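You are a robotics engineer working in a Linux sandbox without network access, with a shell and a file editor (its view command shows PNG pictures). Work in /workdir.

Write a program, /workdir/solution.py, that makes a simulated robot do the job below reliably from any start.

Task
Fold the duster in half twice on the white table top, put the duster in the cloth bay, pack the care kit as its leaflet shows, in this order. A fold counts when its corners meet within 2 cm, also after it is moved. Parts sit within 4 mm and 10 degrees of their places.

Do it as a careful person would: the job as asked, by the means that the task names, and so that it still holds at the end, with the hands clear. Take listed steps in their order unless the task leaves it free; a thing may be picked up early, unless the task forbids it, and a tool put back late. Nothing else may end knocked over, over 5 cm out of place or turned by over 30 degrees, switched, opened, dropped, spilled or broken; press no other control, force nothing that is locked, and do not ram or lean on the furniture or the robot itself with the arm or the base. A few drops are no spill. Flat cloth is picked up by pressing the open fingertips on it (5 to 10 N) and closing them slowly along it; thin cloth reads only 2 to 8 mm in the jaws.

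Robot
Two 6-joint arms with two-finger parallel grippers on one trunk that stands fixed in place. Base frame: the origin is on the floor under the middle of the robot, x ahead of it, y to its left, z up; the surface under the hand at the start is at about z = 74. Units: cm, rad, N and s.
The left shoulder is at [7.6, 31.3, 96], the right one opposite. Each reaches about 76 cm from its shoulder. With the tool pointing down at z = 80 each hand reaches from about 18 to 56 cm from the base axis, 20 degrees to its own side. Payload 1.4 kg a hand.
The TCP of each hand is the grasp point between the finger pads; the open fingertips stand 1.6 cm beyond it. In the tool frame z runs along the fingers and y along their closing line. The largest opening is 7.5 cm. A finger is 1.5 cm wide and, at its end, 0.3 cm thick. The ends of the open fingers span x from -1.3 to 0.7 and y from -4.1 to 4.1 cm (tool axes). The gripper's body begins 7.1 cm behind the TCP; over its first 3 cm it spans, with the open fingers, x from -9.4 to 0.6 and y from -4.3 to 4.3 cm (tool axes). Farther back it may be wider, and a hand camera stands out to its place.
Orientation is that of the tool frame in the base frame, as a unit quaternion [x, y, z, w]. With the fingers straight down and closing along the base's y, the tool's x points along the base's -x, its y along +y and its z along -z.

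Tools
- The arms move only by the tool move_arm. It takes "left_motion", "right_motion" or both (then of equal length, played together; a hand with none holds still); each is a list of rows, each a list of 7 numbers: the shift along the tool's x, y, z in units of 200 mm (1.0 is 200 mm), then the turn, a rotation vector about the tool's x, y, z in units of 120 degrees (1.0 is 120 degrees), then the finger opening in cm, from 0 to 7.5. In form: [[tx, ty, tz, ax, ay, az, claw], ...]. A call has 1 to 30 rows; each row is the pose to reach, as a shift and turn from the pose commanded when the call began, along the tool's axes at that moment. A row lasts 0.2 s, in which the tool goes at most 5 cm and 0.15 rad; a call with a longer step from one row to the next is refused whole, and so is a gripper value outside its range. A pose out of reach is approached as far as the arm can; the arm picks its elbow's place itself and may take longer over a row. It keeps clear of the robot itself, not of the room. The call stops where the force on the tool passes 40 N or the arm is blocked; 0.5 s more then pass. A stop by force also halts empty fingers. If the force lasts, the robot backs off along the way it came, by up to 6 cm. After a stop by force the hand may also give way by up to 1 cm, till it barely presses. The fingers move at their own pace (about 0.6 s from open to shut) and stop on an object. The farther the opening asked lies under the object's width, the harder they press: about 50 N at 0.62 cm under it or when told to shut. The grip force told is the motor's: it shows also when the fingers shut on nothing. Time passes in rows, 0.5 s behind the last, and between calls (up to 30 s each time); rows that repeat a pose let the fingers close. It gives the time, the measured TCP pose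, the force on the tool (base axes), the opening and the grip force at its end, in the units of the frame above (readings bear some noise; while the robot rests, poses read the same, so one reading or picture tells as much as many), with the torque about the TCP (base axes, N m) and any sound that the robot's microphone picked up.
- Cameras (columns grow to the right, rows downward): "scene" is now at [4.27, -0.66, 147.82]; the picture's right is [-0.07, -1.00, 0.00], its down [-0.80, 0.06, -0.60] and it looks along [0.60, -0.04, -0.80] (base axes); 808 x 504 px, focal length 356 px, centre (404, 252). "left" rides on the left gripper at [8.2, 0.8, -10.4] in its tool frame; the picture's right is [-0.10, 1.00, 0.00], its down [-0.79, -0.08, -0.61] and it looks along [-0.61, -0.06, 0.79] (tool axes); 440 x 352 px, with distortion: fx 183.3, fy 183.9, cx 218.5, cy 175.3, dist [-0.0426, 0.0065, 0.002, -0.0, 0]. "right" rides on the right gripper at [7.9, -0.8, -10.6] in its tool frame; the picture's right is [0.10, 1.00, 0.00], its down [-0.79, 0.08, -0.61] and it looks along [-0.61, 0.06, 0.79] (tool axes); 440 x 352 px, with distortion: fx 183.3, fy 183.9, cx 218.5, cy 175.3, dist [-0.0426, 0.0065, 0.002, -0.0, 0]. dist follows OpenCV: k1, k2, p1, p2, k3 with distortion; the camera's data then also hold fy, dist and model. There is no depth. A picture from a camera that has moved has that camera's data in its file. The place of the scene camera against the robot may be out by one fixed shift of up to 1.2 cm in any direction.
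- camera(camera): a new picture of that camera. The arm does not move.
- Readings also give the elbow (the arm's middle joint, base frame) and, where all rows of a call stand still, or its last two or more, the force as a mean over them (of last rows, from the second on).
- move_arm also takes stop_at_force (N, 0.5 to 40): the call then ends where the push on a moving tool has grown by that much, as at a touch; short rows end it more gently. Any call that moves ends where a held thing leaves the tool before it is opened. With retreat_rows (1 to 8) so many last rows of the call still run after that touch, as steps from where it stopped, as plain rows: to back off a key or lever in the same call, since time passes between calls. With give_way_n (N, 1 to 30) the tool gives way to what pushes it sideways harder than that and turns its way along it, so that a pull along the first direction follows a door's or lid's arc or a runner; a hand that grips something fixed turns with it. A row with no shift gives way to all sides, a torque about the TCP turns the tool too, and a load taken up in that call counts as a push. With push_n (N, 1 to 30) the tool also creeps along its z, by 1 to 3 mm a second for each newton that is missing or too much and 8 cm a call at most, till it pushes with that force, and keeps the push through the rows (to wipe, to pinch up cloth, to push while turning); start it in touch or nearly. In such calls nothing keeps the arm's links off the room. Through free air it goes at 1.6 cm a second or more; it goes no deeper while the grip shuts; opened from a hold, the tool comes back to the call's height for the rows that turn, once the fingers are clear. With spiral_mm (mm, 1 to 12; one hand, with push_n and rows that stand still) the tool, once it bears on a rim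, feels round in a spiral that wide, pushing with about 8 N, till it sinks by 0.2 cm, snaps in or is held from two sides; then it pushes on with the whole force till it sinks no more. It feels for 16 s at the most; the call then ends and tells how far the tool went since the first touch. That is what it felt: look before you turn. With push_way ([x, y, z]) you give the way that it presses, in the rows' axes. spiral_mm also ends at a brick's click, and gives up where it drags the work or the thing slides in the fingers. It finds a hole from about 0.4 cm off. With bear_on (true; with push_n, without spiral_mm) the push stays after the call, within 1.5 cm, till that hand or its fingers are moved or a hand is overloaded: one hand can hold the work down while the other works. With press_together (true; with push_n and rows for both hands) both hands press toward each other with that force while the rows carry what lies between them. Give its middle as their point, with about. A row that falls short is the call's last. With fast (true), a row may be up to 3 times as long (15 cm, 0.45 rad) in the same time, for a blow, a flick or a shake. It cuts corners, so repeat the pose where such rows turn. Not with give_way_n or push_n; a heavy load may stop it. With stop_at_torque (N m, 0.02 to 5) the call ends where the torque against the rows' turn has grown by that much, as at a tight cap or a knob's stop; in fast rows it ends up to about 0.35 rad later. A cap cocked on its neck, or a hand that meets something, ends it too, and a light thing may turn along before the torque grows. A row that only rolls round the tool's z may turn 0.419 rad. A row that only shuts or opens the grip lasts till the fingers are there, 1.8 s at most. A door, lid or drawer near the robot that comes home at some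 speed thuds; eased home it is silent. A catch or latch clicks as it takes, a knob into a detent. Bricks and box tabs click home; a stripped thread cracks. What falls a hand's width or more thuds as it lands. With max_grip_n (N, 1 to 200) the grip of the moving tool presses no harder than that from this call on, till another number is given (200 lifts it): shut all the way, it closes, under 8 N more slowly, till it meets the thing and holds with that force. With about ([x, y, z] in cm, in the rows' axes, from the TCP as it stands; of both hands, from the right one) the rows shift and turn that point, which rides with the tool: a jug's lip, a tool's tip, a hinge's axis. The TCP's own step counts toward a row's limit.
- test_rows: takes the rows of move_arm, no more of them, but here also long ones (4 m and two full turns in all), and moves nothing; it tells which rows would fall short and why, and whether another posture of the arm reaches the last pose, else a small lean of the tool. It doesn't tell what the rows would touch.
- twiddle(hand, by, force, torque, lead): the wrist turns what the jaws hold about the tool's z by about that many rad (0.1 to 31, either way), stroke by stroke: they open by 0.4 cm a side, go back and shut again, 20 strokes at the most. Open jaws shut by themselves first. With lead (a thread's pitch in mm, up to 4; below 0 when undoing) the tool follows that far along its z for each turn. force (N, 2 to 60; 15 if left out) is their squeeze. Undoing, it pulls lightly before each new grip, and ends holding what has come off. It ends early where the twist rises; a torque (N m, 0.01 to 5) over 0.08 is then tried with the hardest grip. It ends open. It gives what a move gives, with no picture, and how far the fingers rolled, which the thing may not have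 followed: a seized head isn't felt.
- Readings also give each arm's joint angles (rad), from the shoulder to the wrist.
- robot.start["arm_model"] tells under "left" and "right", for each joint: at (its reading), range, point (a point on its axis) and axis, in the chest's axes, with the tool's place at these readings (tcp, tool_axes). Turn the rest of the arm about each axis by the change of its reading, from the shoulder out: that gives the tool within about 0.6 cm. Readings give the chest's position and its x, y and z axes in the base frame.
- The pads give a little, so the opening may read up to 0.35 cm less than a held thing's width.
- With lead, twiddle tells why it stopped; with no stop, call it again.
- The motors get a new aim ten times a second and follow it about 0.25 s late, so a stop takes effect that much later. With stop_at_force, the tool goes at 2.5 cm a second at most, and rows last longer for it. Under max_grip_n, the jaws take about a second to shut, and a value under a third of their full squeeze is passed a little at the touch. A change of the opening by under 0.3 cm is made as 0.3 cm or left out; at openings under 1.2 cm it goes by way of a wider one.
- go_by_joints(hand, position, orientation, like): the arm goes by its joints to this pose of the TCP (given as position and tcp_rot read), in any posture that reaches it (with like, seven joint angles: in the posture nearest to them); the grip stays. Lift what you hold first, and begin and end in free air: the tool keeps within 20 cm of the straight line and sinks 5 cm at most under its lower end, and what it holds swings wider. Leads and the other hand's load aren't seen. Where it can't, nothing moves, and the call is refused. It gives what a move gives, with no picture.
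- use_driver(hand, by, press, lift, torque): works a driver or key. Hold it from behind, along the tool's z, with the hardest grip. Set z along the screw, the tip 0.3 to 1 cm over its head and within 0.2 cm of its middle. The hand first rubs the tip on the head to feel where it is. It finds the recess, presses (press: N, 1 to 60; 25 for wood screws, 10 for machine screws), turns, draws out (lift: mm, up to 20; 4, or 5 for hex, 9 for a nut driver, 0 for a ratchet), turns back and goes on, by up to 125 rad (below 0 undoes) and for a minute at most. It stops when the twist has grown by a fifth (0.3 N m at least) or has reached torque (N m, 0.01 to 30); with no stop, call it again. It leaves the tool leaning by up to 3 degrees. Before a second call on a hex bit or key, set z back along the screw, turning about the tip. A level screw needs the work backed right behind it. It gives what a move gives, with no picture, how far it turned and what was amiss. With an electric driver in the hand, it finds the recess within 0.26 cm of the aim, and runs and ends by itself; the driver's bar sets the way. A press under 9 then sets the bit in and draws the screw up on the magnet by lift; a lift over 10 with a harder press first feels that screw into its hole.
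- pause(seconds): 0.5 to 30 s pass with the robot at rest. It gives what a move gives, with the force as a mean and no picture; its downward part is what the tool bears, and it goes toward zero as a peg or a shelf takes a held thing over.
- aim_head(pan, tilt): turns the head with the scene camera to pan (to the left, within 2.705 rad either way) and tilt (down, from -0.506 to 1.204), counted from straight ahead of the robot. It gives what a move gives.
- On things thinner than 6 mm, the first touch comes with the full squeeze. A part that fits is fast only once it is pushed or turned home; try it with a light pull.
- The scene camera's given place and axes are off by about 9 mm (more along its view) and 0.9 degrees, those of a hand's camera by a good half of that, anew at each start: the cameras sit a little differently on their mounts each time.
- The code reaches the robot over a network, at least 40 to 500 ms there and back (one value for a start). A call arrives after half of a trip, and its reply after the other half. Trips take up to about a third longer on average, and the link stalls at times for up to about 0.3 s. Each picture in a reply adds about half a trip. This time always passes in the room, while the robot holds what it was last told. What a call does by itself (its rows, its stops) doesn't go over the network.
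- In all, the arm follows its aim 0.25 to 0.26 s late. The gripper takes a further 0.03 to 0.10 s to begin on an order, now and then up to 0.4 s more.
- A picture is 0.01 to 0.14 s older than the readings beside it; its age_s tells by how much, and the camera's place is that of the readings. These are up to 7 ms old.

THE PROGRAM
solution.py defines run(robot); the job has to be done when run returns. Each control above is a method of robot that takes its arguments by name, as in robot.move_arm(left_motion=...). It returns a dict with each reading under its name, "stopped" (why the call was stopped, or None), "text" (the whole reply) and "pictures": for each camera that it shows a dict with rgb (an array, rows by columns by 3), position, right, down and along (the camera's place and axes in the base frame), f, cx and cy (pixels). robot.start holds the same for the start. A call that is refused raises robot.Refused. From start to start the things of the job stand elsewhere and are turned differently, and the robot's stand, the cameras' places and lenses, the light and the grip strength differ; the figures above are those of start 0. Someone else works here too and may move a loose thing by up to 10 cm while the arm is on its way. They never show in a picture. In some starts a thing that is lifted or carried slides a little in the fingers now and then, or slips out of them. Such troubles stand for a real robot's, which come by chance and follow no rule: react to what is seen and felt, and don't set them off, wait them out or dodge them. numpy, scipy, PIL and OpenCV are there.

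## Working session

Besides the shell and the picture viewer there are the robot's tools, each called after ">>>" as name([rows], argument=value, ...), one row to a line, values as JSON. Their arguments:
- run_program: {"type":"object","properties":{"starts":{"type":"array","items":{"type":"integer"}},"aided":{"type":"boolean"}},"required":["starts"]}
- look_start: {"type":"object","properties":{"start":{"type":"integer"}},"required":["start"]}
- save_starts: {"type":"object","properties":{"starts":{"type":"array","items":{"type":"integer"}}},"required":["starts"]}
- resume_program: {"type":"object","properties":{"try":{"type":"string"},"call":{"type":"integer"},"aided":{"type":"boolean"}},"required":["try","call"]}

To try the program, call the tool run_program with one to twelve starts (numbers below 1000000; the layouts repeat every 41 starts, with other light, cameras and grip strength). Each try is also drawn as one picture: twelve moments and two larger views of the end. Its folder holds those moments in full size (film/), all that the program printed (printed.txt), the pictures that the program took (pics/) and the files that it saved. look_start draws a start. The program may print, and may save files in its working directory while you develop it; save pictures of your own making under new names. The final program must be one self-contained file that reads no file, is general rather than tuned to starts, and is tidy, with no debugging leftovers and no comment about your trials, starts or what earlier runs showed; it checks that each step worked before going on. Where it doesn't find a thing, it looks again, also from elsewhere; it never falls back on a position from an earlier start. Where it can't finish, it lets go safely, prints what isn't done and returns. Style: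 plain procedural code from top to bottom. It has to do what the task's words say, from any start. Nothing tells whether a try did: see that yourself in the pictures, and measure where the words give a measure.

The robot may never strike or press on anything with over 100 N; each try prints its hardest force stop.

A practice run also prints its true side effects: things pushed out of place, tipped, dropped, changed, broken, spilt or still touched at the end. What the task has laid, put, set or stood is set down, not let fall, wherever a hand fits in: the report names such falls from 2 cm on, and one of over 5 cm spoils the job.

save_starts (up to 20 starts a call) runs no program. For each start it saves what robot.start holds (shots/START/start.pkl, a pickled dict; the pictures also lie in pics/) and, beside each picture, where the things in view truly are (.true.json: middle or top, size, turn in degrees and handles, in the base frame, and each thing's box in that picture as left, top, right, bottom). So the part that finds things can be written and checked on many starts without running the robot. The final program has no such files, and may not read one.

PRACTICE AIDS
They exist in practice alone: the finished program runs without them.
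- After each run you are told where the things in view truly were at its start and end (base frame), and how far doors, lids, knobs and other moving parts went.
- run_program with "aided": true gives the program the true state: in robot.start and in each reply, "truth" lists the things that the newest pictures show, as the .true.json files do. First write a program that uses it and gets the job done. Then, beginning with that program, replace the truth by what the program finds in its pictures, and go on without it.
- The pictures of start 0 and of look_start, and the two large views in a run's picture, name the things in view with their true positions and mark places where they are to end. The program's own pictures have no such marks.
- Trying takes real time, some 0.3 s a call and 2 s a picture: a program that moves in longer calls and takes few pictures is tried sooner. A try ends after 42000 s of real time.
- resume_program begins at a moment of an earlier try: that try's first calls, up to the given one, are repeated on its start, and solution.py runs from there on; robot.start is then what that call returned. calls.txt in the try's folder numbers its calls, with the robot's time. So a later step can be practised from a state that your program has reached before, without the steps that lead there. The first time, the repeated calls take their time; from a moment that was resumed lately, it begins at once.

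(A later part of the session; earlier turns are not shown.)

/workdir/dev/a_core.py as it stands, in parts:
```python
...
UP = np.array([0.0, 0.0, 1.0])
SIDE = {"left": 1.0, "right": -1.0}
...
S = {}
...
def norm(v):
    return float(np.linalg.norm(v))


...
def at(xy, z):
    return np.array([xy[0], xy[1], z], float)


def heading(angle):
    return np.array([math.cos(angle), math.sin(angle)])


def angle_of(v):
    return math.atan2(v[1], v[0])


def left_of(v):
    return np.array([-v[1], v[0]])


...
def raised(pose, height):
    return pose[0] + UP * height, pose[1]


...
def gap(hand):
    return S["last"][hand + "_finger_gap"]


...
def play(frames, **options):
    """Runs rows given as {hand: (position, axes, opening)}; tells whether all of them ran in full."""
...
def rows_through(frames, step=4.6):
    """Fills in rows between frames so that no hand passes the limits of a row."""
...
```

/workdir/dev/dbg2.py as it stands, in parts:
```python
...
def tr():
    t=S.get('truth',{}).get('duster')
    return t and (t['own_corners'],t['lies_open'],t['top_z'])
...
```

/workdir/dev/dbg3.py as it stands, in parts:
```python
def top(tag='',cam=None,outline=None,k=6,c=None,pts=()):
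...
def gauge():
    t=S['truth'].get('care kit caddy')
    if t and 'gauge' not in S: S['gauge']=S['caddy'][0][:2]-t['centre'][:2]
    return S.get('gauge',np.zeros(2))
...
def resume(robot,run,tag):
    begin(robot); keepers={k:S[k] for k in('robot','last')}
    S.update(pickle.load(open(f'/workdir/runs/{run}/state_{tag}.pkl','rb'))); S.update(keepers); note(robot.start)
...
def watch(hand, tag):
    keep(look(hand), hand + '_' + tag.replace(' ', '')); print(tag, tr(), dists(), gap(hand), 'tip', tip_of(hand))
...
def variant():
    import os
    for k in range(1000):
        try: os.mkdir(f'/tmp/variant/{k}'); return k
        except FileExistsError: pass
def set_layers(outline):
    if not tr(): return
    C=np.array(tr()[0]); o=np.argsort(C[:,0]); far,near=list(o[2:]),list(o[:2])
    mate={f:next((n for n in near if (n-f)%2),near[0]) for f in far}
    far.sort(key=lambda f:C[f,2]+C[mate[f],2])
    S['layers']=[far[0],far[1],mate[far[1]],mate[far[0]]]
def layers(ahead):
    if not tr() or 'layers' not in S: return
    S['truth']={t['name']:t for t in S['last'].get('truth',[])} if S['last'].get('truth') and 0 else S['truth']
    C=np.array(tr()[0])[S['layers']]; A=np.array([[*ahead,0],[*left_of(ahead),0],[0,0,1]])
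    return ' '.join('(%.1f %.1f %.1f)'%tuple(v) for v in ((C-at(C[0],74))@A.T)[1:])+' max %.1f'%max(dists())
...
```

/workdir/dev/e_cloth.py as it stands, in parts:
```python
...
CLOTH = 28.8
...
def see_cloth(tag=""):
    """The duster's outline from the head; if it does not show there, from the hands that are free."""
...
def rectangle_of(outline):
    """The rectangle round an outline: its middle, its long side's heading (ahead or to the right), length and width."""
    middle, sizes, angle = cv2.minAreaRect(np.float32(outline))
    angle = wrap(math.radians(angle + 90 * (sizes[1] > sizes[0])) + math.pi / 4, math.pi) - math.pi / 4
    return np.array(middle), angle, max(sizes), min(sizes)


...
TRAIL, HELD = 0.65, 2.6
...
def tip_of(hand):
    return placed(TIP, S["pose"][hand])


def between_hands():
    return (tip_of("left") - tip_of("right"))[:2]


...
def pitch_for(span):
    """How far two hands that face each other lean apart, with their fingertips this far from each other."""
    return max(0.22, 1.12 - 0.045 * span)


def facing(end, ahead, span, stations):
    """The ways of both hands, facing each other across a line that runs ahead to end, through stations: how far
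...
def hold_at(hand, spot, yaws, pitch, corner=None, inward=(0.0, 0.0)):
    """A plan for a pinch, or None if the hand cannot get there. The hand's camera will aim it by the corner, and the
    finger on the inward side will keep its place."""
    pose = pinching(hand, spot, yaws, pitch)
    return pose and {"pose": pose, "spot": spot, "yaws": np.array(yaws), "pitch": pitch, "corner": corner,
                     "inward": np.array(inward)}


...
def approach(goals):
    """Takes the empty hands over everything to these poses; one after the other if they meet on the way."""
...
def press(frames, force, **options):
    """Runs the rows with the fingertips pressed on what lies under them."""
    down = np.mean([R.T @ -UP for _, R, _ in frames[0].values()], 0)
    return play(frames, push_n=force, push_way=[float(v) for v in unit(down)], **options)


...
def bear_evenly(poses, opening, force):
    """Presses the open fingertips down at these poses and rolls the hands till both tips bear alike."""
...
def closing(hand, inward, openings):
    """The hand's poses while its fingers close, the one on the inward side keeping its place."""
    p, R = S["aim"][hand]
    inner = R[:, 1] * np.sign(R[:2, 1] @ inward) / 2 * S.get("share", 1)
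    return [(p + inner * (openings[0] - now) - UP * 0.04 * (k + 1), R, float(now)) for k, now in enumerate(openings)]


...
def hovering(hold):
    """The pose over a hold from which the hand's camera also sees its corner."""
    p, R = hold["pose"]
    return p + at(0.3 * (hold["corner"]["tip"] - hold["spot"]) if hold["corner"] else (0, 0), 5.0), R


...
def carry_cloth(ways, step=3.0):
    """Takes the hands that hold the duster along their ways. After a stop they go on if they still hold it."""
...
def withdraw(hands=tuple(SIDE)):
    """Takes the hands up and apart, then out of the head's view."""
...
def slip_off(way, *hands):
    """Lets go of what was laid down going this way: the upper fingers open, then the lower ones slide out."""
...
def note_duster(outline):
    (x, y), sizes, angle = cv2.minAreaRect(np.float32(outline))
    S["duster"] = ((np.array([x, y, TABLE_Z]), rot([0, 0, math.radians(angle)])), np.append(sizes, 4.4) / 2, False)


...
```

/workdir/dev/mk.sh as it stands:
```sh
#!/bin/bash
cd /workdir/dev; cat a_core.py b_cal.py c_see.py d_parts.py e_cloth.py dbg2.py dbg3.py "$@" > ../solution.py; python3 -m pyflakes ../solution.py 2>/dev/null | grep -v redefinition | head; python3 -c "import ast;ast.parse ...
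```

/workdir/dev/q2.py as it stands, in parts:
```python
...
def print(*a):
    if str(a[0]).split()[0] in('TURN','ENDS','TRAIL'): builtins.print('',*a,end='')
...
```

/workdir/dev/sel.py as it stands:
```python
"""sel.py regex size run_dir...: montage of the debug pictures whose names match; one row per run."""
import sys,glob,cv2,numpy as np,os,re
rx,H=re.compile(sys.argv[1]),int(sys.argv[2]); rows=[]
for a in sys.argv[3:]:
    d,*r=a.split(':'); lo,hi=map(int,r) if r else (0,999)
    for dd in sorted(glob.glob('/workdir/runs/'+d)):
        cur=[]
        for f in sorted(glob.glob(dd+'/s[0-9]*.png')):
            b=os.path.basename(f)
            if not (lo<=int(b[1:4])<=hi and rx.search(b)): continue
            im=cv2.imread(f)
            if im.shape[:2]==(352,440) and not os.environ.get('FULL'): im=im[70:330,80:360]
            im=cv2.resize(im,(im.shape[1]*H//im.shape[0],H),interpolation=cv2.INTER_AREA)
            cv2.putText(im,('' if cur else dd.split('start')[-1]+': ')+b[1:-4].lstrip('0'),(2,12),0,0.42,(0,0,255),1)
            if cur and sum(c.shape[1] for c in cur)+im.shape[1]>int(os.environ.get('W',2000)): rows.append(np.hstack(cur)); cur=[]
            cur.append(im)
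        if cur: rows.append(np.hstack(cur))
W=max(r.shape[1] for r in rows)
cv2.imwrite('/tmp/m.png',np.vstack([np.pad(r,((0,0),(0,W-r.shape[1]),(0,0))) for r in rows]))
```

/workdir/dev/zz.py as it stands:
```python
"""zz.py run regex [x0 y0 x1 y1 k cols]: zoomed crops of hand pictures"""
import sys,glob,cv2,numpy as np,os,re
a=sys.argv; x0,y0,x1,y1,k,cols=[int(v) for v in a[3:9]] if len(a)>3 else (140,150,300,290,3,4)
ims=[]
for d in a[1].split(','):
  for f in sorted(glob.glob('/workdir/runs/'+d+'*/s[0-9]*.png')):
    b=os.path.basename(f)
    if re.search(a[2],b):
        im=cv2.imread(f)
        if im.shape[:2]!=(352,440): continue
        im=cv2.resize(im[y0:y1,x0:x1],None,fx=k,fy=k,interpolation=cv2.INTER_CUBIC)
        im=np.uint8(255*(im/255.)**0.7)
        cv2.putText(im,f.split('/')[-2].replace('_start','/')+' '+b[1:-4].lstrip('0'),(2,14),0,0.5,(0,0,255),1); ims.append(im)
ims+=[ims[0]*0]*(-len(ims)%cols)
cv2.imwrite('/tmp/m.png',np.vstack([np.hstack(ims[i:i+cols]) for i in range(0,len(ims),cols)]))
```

```bash
cd /workdir/dev; grep -v bear ../runs/097_start7/log.txt | cut -c1-200 | tail -n +5; python3 zz.py 097 'left_(pin|rai|clos|up|down|open|rsl|rel)' 120 130 320 290 2 4
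```

```text
 557.6    pinch right [34.09 -4.88] down [ 0.1  -0.08  0.06] got [0.73 0.18 0.09] gap 0.26 60.3 (0, array([ 3. , 14.1]))
 565.7 corner left 0.80 [32.4  6.7] [-0.2 -0.4] 0.24 (0, array([-0.3, -0.4])) 
 565.7 top 4 tent ([[32.0, 5.8, 74.4], [60.6, 0.8, 74.8], [60.2, 0.9, 74.7], [32.1, 5.4, 74.5]], 0.47, 78.1) area False [29.0, 0.4, 28.5, 0.4, 28.6, 28.9]
 565.7 O [31.93  5.66] {'tip': array([32.2,  6.3]), 'inward': array([ 0.72, -0.69]), 'blunt': np.False_}
 570.8 pinned left p [32.78  3.92 75.81] aim [32.78  3.92 75.81] F [0.1, 0.4, 7.7] T [0.03, -0.18, 0.04] gap 3.99 0.0 None
 570.8 off [ 0.72  0.31 -0.15]
 570.8 pinned ([[32.1, 5.1, 74.4], [60.6, 0.9, 74.8], [60.1, 0.9, 74.7], [32.2, 4.6, 74.4]], 0.46, 78.1) [28.8, 0.5, 28.1, 0.5, 28.3, 28.6] 3.99 tip [32.68  3.34 74.32]
 572.5 raised ([[32.1, 4.5, 74.4], [60.0, 0.0, 74.8], [59.5, 0.1, 74.7], [32.1, 4.0, 74.4]], 0.44, 81.5) [28.3, 0.5, 27.7, 0.5, 27.8, 28.2] 3.99 tip [32.73  3.14 74.35]
 572.5 raised ([[32.1, 4.5, 74.4], [60.0, 0.0, 74.8], [59.5, 0.1, 74.7], [32.1, 4.0, 74.4]], 0.44, 81.5) [28.3, 0.5, 27.7, 0.5, 27.8, 28.2] 0.26 tip [33.25 -4.5  79.76]
 572.5 still left p [32.83  3.73 75.83] aim [32.78  3.92 75.81] F [0.8, -0.8, 4.3] T [0.0, -0.09, -0.01] gap 3.99 0.2 None
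 574.9 closing ([[32.3, 4.1, 74.5], [60.0, 0.0, 74.8], [59.5, 0.1, 74.7], [32.3, 3.7, 74.5]], 0.44, 81.6) [28.0, 0.5, 27.4, 0.4, 27.5, 27.9] 2.21 tip [33.25  2.9  74.33]
 574.9 closing left p [33.37  3.5  75.81] aim [33.37  3.5  75.81] F [-1.1, 0.6, 6.9] T [-0.02, -0.06, 0.01] gap 2.21 1.0 None
 574.9 pin moved [-0.3  -0.25]
 577.3 closing ([[33.8, 2.5, 74.3], [59.6, 0.1, 74.8], [59.1, 0.4, 74.7], [33.6, 2.0, 76.0]], 0.43, 81.5) [25.9, 0.6, 25.6, 1.8, 25.4, 26.1] 0.2 tip [33.9   2.55 74.36]
 577.3 closing left p [34.04  3.15 75.84] aim [34.04  3.15 75.84] F [-1.9, 0.6, 6.4] T [-0.01, -0.01, 0.04] gap 0.2 34.0 None
 577.3 pin moved [-0.63 -0.38]
 579.1 up ([[34.1, 3.4, 78.9], [58.1, 0.6, 74.9], [57.6, 0.9, 74.7], [34.1, 3.3, 80.7]], 0.43, 82.8) [24.5, 0.6, 24.4, 1.8, 24.0, 24.8] 0.2 tip [34.25  3.45 79.22]
 579.1 up ([[34.1, 3.4, 78.9], [58.1, 0.6, 74.9], [57.6, 0.9, 74.7], [34.1, 3.3, 80.7]], 0.43, 82.8) [24.5, 0.6, 24.4, 1.8, 24.0, 24.8] 0.26 tip [32.55 -6.89 81.36]
 580.5 MARK up
 587.6 corner left 0.78 [43.    4.35] [-0.5 -0.2] 0.12 (1, array([-0.2, -0.6])) 
 587.6 corner right 0.81 [ 43.   -10.35] [ 0.7 -0.4] 0.12 (1, array([-1.4, 14.3])) 
 587.6 far (0.6 -0.1 0.8) (-8.7 -0.8 6.3) (-7.9 -0.9 7.8) max 11.0
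 591.6 down ([[39.5, 1.8, 75.1], [43.2, 3.6, 74.7], [42.5, 3.6, 74.5], [40.7, 1.8, 76.4]], 0.25, 77.3) [4.1, 0.7, 3.2, 1.8, 3.5, 3.5] 0.2 tip [39.86  2.05 75.31]
 591.6 DOWN (0.7 -0.1 0.7) (-3.1 -1.6 1.1) (-1.9 -1.6 2.4) max 4.1 tip-end [-2.8   6.02] 5.300000000000001
 595.0 rslip ([[39.5, 1.8, 75.1], [43.2, 3.6, 74.7], [42.5, 3.6, 74.5], [40.7, 1.8, 76.4]], 0.26, 77.3) [4.1, 0.7, 3.2, 1.8, 3.5, 3.5] 0.2 tip [39.86  2.05 75.3 ]
 595.0 RSLIP (0.7 -0.1 0.7) (-3.1 -1.6 1.1) (-1.9 -1.6 2.4) max 4.1
 598.5 released ([[45.0, 3.7, 76.2], [47.9, 3.0, 74.7], [47.3, 3.2, 74.5], [45.9, 2.4, 77.5]], 0.26, 77.5) [3.3, 0.7, 3.4, 2.0, 2.9, 3.5] 1.95 tip [44.36  2.72 76.93]
 598.5 RELEASED (0.6 -0.2 0.7) (-2.3 0.7 2.2) (-1.5 -0.7 3.5) max 3.5
 606.3 top 17 end ([[45.8, 3.7, 75.1], [47.9, 3.0, 74.5], [47.3, 3.2, 74.4], [47.9, 3.2, 74.7]], 0.26, 76.6) area False [2.3, 0.6, 0.7, 2.2, 1.7, 0.3]
 606.3 END (0.6 -0.2 0.5) (-1.5 0.6 1.1) (0.6 -0.0 0.7) max 2.3
```

View /tmp/m.png

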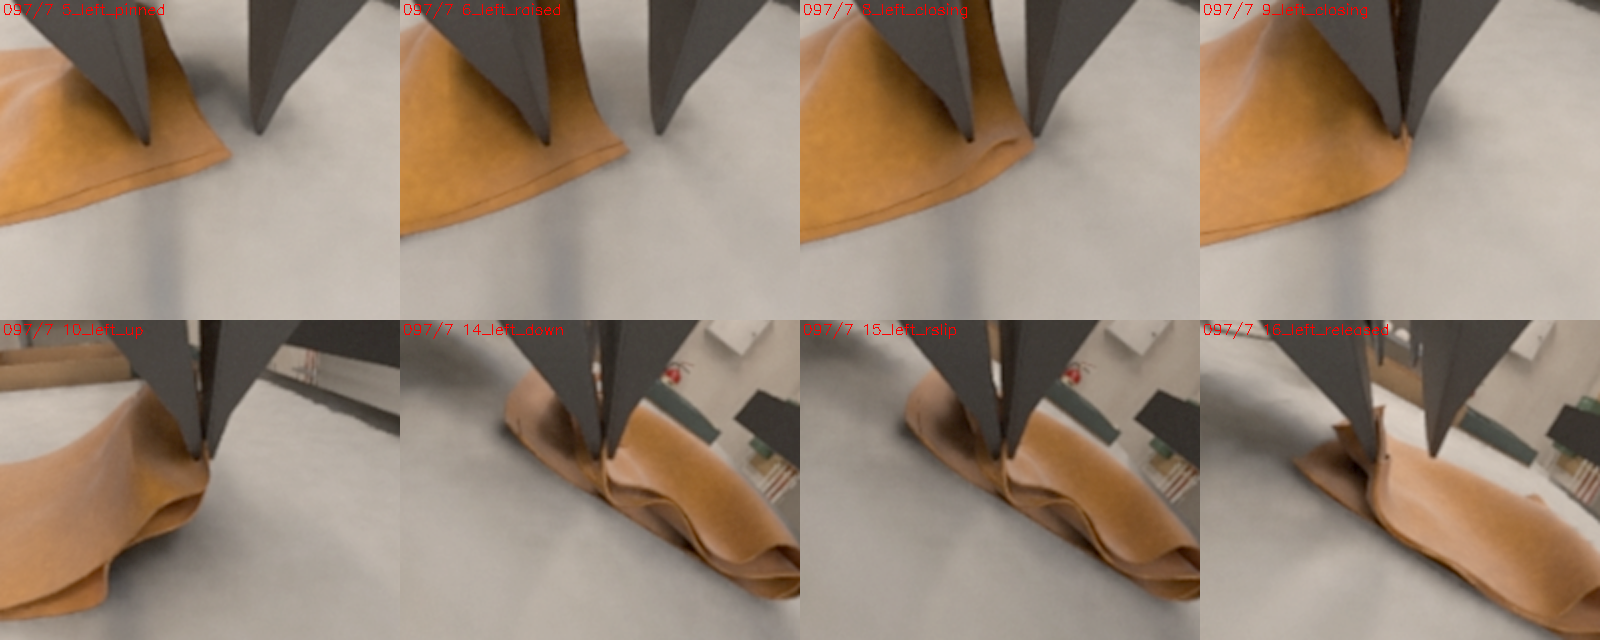

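```bash
cd /workdir/dev
cat > n6.py <<'EOF'

def corner_state(ahead):
    C = np.array(tr()[0])[S['layers']]; A = np.array([[*ahead, 0], [*left_of(ahead), 0], [0, 0, 1]])
    return ((C - at(tip_of('left'), 74)) @ A.T).round(1).tolist()

def run(robot):
    resume(robot, '082_start7', 'strip35')
    v = variant(); print('variant', v)
    OPN, FORCE, INS = [(7.2, 7, 2.0), (5.5, 7, 2.0), (7.2, 10, 2.0)][v % 3]
    outline = see_cloth('loop'); note_duster(outline); set_layers(outline)
    middle, angle, length, width = rectangle_of(outline)
    ahead = heading(angle); L = left_of(ahead)
    C = np.array(tr()[0]); N = C[:, :2].mean(0) + gauge()
    print('middle', middle, 'N', N, (N - middle) @ ahead, (N - middle) @ L)
    span = width - 2 * INS
    holds = {hand: hold_at(hand, middle + side * span / 2 * L, [angle_of(-side * L)], pitch_for(span)) for hand, side in SIDE.items()}
    print({h: (holds[h]['pose'][1][:, 2]) for h in holds})
    S['grip'].update({hand: OPN for hand in SIDE})
    approach({hand: hovering(hold) for hand, hold in holds.items()})
    watch('left', 'hover'); watch('right', 'hover')
    poses = {hand: hold['pose'] for hand, hold in holds.items()}
    play(rows_through([{hand: (*raised(pose, up), OPN) for hand, pose in poses.items()} for up in (3.0, 1.2, 0.8)], 3.0))
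    behind = {hand: np.clip(S["aim"][hand][0] - S["pose"][hand][0], -0.8, 0.8) for hand in poses}
    play([{hand: (p + behind[hand] * [1, 1, 0.5] + UP * 0.5, R, OPN) for hand, (p, R) in poses.items()}] * 2)
    bear_evenly(poses, OPN, FORCE)
    watch('left', 'pressed'); watch('right', 'pressed'); print('PRESSED', corner_state(ahead), between_hands() @ ahead)
    for part in (np.arange(OPN, 3.6, -0.4), list(np.arange(3.2, 0.5, -0.4)) + [0, 0]):
        rows = [closing(hand, np.zeros(2), list(part)) for hand in poses]
        press([dict(zip(poses, frame)) for frame in zip(*rows)], FORCE)
        watch('left', 'closing'); print('CLOSING', corner_state(ahead), gap('left'), gap('right'))
    S['grip'].update(left=0, right=0)
    here = (tip_of('left') + tip_of('right'))[:2] / 2; span = norm(between_hands()) + 0.3
    for h in (5, 10, 15):
        carry_cloth(facing(here, ahead, span, [(0, h)]), 1.5)
        watch('left', 'h%d' % h); print('H', h, corner_state(ahead))
    watch('right', 'h15')
    end = np.array([41.0, S['zone'][1]]); ahead = heading(0)
    hang = CLOTH / 2 - OPN / 2 + 0.3
    carry_cloth(facing(end, ahead, span, [(16, 15)]), 2.0)
    carry_cloth(facing(end, ahead, span, [(16, hang + 0.8)] * 3 + [(11.5, hang - 0.5), (8.5, hang - 2.0, 0.2), (3.5, 4.0, 0.5), (0, 1.2, TRAIL), (0, 1.2, TRAIL)]), 1.2)
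    watch('left', 'down'); print('DOWN', corner_state(ahead), layers(ahead))
    slip_off(ahead, *SIDE)
    watch('left', 'released'); print('RELEASED', layers(ahead))
    withdraw(); top('end'); print('END', layers(ahead))
EOF
./mk.sh n6.py; rm -rf /tmp/variant; mkdir -p /tmp/variant
```

```text
(no output)
```

>>> resume_program(try="082_start7", call=430, aided=true)

```text
start 7: the program ran to its end; ended at 557 s after 29 calls; force stops 0; side effects: none; picture: runs/098_start7/film.png
truly, at the start (base frame, cm): duster middle [38.2, -7.2, 76.0], its own corners [[35.4, -12.6, 74.1], [43.7, -16.1, 74.1], [33.9, -11.5, 77.5], [33.6, 4.1, 74.1]], 21% lying open; white table top top [46.0, -7.0, 74.0], turned -90.0 degrees; cloth bay top [39.5, -39.5, 74.4], turned -90.0 degrees; worktop oil bottle middle [22.2, 23.3, 79.6], turned 63.0 degrees; green beeswax tin middle [23.9, 35.4, 76.3], turned 66.0 degrees; touch up pot middle [40.4, 30.3, 76.9], turned -177.0 degrees; cork block middle [49.1, 24.3, 77.7], turned 154.0 degrees; brown filler stick middle [41.5, 24.4, 77.0], turned 149.0 degrees; white filler stick middle [53.2, 8.3, 77.0], turned -5.0 degrees; black filler stick middle [36.1, 15.5, 77.0], turned 90.0 degrees; yellow filler stick middle [22.9, 12.4, 77.0], turned -117.0 degrees; care kit caddy middle [33.1, -39.5, 75.7], turned -90.0 degrees; care kit leaflet middle [66.0, -35.8, 87.3], turned -98.0 degrees
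truly, at the end (base frame, cm): duster middle [34.9, -3.2, 75.0], its own corners [[27.8, 5.3, 74.2], [33.6, 2.0, 74.3], [35.3, 3.9, 74.1], [27.9, 5.2, 74.3]], 25% lying open; white table top top [46.0, -7.0, 74.0], turned -90.0 degrees; cloth bay top [42.8, -47.4, 74.4], turned -93.0 degrees; worktop oil bottle middle [35.8, 39.2, 79.6], turned 126.0 degrees; green beeswax tin middle [23.9, 35.4, 76.3], turned 66.0 degrees; touch up pot middle [40.4, 30.3, 76.9], turned -177.0 degrees; cork block middle [51.1, 28.6, 75.3], turned 156.0 degrees; brown filler stick middle [41.5, 24.4, 77.0], turned 149.0 degrees; white filler stick middle [45.7, 37.2, 77.0], turned -79.0 degrees; black filler stick middle [27.8, 45.4, 77.0], turned 126.0 degrees; yellow filler stick middle [31.9, 27.1, 77.0], turned -95.0 degrees; care kit caddy middle [36.4, -47.1, 75.7], turned -93.0 degrees; folded shorts middle [31.0, 73.8, 76.4], turned -89.0 degrees; folded shorts middle [30.4, 72.9, 74.8], turned -91.0 degrees
```

```bash
cd /workdir/dev; d=$(ls -d ../runs/0*_start* | tail -1); echo $d; grep -v "bear\|tip \[" $d/log.txt | cut -c1-200; FULL=1 W=1900 python3 sel.py 'left_|right_h1|Tend' 300 $(basename $d)
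```

```text
../runs/098_start7
 509.3 variant 0
 509.3 top 1 loop ([[31.4, 6.7, 74.2], [57.5, -1.9, 74.7], [57.1, -1.7, 74.7], [31.2, 6.4, 74.2]], 0.5, 75.0) area 409 [27.5, 0.4, 27.1, 0.4, 27.0, 27.6]
 509.3 middle [42.25 -4.66] N [44.18  2.44] -0.36089585935407853 7.339086724444417
 509.3 {'left': array([-0.18, -0.56, -0.81]), 'right': array([ 0.18,  0.56, -0.81])}
 521.9 PRESSED [[13.8, 1.7, 0.7], [14.3, 1.6, 0.8], [-13.8, 1.9, 0.2], [-13.8, 1.6, 0.2]] -0.3021658920166605
 524.9 CLOSING [[12.3, 1.9, 0.6], [12.8, 1.9, 0.7], [-12.6, 1.9, 0.3], [-12.5, 1.8, 0.4]] 3.89 3.89
 532.7 CLOSING [[10.1, 2.5, 0.6], [11.1, 2.7, 0.9], [-10.5, 2.9, 0.3], [-10.4, 2.6, 0.3]] 0.3 0.26
 534.2 H 5 [[9.9, 1.5, 0.6], [11.3, 1.4, 0.9], [-10.6, 2.3, 0.4], [-10.4, 2.2, 0.5]]
 535.8 H 10 [[7.1, 1.2, 0.4], [8.4, 1.1, 0.9], [-8.4, 2.2, 0.1], [-8.2, 2.0, 0.2]]
 537.4 H 15 [[3.2, -0.1, 1.2], [2.6, -1.1, 0.1], [-1.4, 2.2, 0.2], [-1.3, 2.1, 0.6]]
 545.8 DOWN [[-4.4, 1.3, 0.1], [-5.5, -0.4, 0.7], [-10.3, 3.0, 0.2], [-10.1, 2.8, 0.3]] (-1.1 -1.7 0.7) (-5.9 1.7 0.2) (-5.7 1.5 0.3) max 6.1
 549.5 RELEASED (-1.7 -1.9 0.3) (-7.5 1.4 0.2) (-7.4 1.3 0.3) max 7.6
 556.9 top 14 end ([[27.8, 5.3, 74.2], [33.6, 2.0, 74.3], [35.3, 3.9, 74.1], [27.9, 5.2, 74.3]], 0.25, 77.3) area False [6.7, 2.6, 7.5, 0.2, 7.6, 6.5]
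 556.9 END (-1.7 -1.9 0.3) (-7.5 1.4 0.2) (-7.4 1.3 0.3) max 7.6
```

View /tmp/m.png

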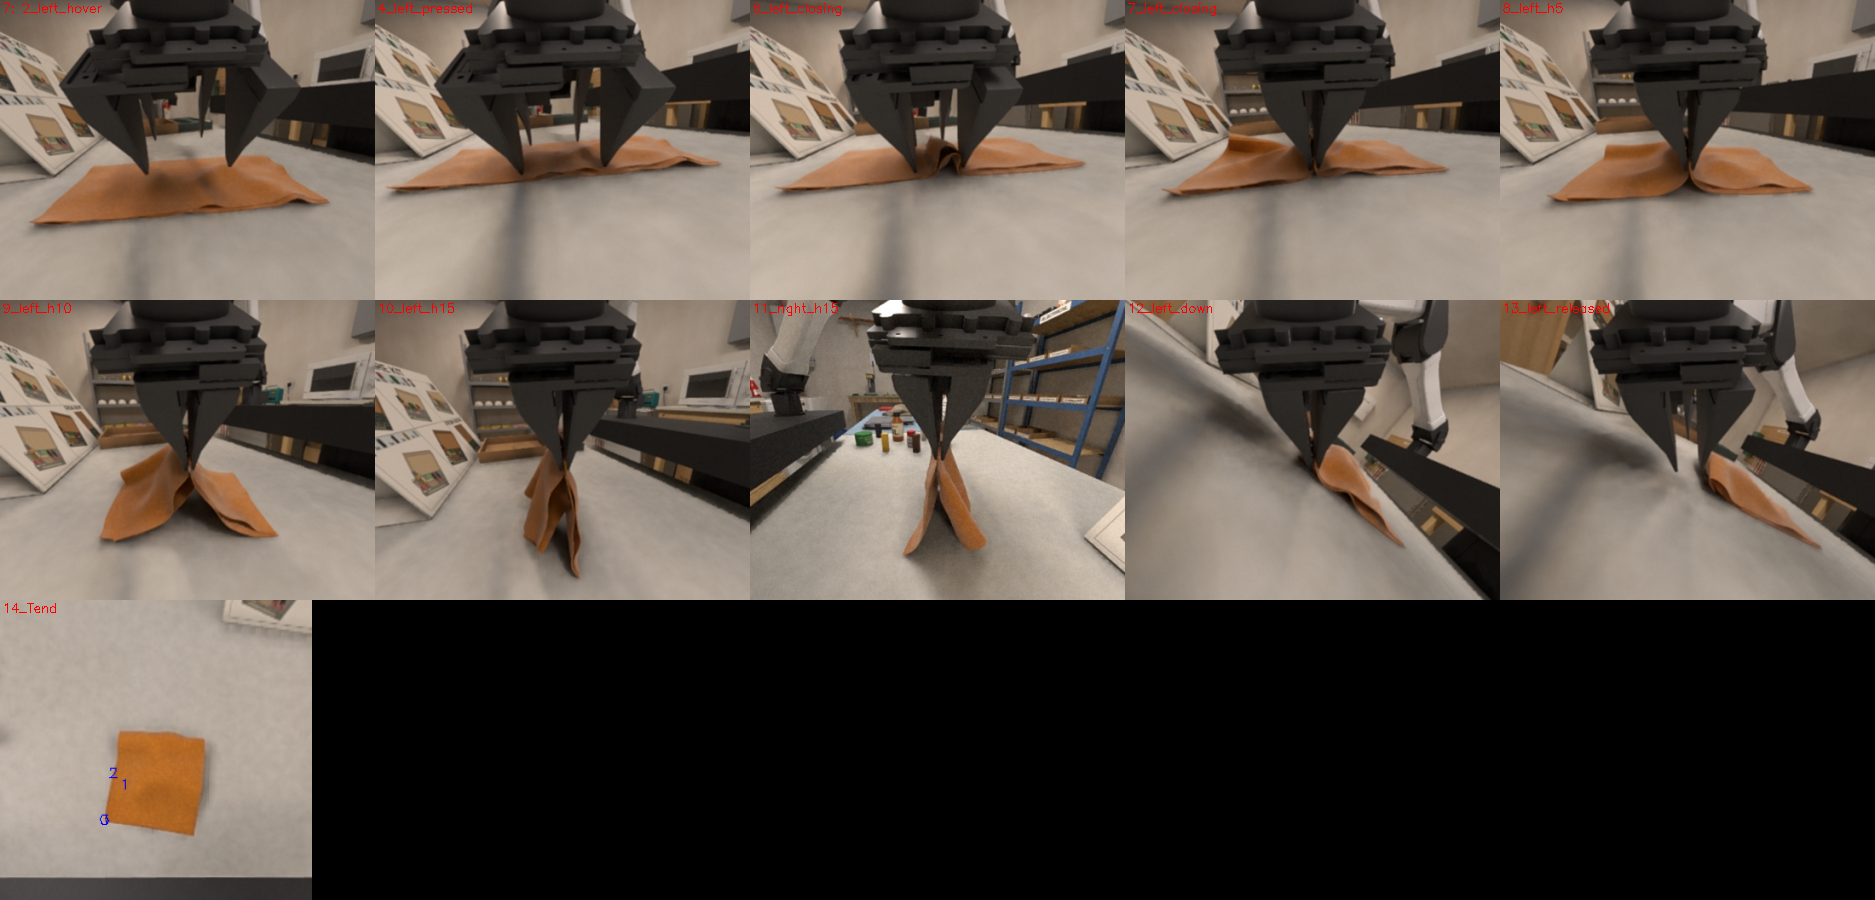

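```bash
cd /workdir/dev; ls; wc -l *.py | tail -80; cat n6.py
```

```text
a_core.py
a_core_v7.py
b_cal.py
c_see.py
cl0.py
cl1.py
cl2.py
core0.py
core1.py
crop.py
d_parts.py
dbg0.py
dbg1.py
dbg2.py
dbg3.py
dz.py
e1.py
e10.py
e11.py
e2.py
e3.py
e4.py
e5.py
e6.py
e7.py
e8.py
e9.py
e_cloth.py
e_cloth_old.py
e_cloth_v2.py
e_cloth_v3.py
e_cloth_v4.py
e_cloth_v5.py
e_cloth_v6.py
e_cloth_v7.py
e_cloth_v8.py
e_cloth_v9.py
ed.py
f1.py
f2.py
g0.py
g1.py
g2.py
g3.py
g4.py
g5.py
h0.py
h1.py
h2.py
h3.py
h4.py
i0.py
j0.py
j1.py
j2.py
j3.py
j4.py
j5.py
j6.py
j7.py
j8.py
j9.py
k1.py
k10.py
k11.py
k12.py
k2.py
k3.py
k4.py
k5.py
k6.py
k7.py
k8.py
k9.py
l0.py
l1.py
last.sh
lg.sh
m0.py
m1.py
m16.py
m2.py
m3.py
mk.sh
mm.py
mock.py
multi.py
n1.py
n2.py
n3.py
n4.py
n5.py
n6.py
p1.py
p10.py
p11.py
p12.py
p2.py
p3.py
p4.py
p5.py
p6.py
p7.py
p8.py
p9.py
q0.py
q1.py
q2.py
s2.py
s3.py
sel.py
show.py
st.py
sum.sh
t10.py
t11.py
t2.py
t3.py
t4.py
t5.py
t6.py
t7.py
t8.py
t9.py
t_ik.py
tops.py
vis0.py
zoom.py
zz.py
   133 h0.py
    12 h1.py
     8 h2.py
     6 h3.py
     5 h4.py
    65 i0.py
    20 j0.py
     5 j1.py
    42 j2.py
    17 j3.py
     9 j4.py
    16 j5.py
    38 j6.py
    33 j7.py
     4 j8.py
    48 j9.py
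    29 k1.py
    16 k10.py
    26 k11.py
    23 k12.py
    75 k2.py
    17 k3.py
    15 k4.py
    30 k5.py
    36 k6.py
    43 k7.py
    30 k8.py
    49 k9.py
    13 l0.py
    33 l1.py
    43 m0.py
     8 m1.py
    11 m16.py
    19 m2.py
    15 m3.py
    16 mm.py
    44 mock.py
    15 multi.py
    68 n1.py
    61 n2.py
    41 n3.py
    56 n4.py
    65 n5.py
    44 n6.py
    20 p1.py
    18 p10.py
    19 p11.py
    18 p12.py
    44 p2.py
    19 p3.py
     9 p4.py
    12 p5.py
    20 p6.py
    28 p7.py
    12 p8.py
    14 p9.py
    26 q0.py
    14 q1.py
    18 q2.py
    18 s2.py
    20 s3.py
    19 sel.py
    19 show.py
    17 st.py
    11 t10.py
    14 t11.py
    19 t2.py
    70 t3.py
    39 t4.py
    20 t5.py
    42 t6.py
    23 t7.py
    20 t8.py
    13 t9.py
     5 t_ik.py
    21 tops.py
    37 vis0.py
     9 zoom.py
    15 zz.py
 12108 total

def corner_state(ahead):
    C = np.array(tr()[0])[S['layers']]; A = np.array([[*ahead, 0], [*left_of(ahead), 0], [0, 0, 1]])
    return ((C - at(tip_of('left'), 74)) @ A.T).round(1).tolist()

def run(robot):
    resume(robot, '082_start7', 'strip35')
    v = variant(); print('variant', v)
    OPN, FORCE, INS = [(7.2, 7, 2.0), (5.5, 7, 2.0), (7.2, 10, 2.0)][v % 3]
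    outline = see_cloth('loop'); note_duster(outline); set_layers(outline)
    middle, angle, length, width = rectangle_of(outline)
    ahead = heading(angle); L = left_of(ahead)
    C = np.array(tr()[0]); N = C[:, :2].mean(0) + gauge()
    print('middle', middle, 'N', N, (N - middle) @ ahead, (N - middle) @ L)
    span = width - 2 * INS
    holds = {hand: hold_at(hand, middle + side * span / 2 * L, [angle_of(-side * L)], pitch_for(span)) for hand, side in SIDE.items()}
    print({h: (holds[h]['pose'][1][:, 2]) for h in holds})
    S['grip'].update({hand: OPN for hand in SIDE})
    approach({hand: hovering(hold) for hand, hold in holds.items()})
    watch('left', 'hover'); watch('right', 'hover')
    poses = {hand: hold['pose'] for hand, hold in holds.items()}
    play(rows_through([{hand: (*raised(pose, up), OPN) for hand, pose in poses.items()} for up in (3.0, 1.2, 0.8)], 3.0))
    behind = {hand: np.clip(S["aim"][hand][0] - S["pose"][hand][0], -0.8, 0.8) for hand in poses}
    play([{hand: (p + behind[hand] * [1, 1, 0.5] + UP * 0.5, R, OPN) for hand, (p, R) in poses.items()}] * 2)
    bear_evenly(poses, OPN, FORCE)
    watch('left', 'pressed'); watch('right', 'pressed'); print('PRESSED', corner_state(ahead), between_hands() @ ahead)
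    for part in (np.arange(OPN, 3.6, -0.4), list(np.arange(3.2, 0.5, -0.4)) + [0, 0]):
        rows = [closing(hand, np.zeros(2), list(part)) for hand in poses]
        press([dict(zip(poses, frame)) for frame in zip(*rows)], FORCE)
        watch('left', 'closing'); print('CLOSING', corner_state(ahead), gap('left'), gap('right'))
    S['grip'].update(left=0, right=0)
    here = (tip_of('left') + tip_of('right'))[:2] / 2; span = norm(between_hands()) + 0.3
    for h in (5, 10, 15):
        carry_cloth(facing(here, ahead, span, [(0, h)]), 1.5)
        watch('left', 'h%d' % h); print('H', h, corner_state(ahead))
    watch('right', 'h15')
    end = np.array([41.0, S['zone'][1]]); ahead = heading(0)
    hang = CLOTH / 2 - OPN / 2 + 0.3
    carry_cloth(facing(end, ahead, span, [(16, 15)]), 2.0)
    carry_cloth(facing(end, ahead, span, [(16, hang + 0.8)] * 3 + [(11.5, hang - 0.5), (8.5, hang - 2.0, 0.2), (3.5, 4.0, 0.5), (0, 1.2, TRAIL), (0, 1.2, TRAIL)]), 1.2)
    watch('left', 'down'); print('DOWN', corner_state(ahead), layers(ahead))
    slip_off(ahead, *SIDE)
    watch('left', 'released'); print('RELEASED', layers(ahead))
    withdraw(); top('end'); print('END', layers(ahead))
```

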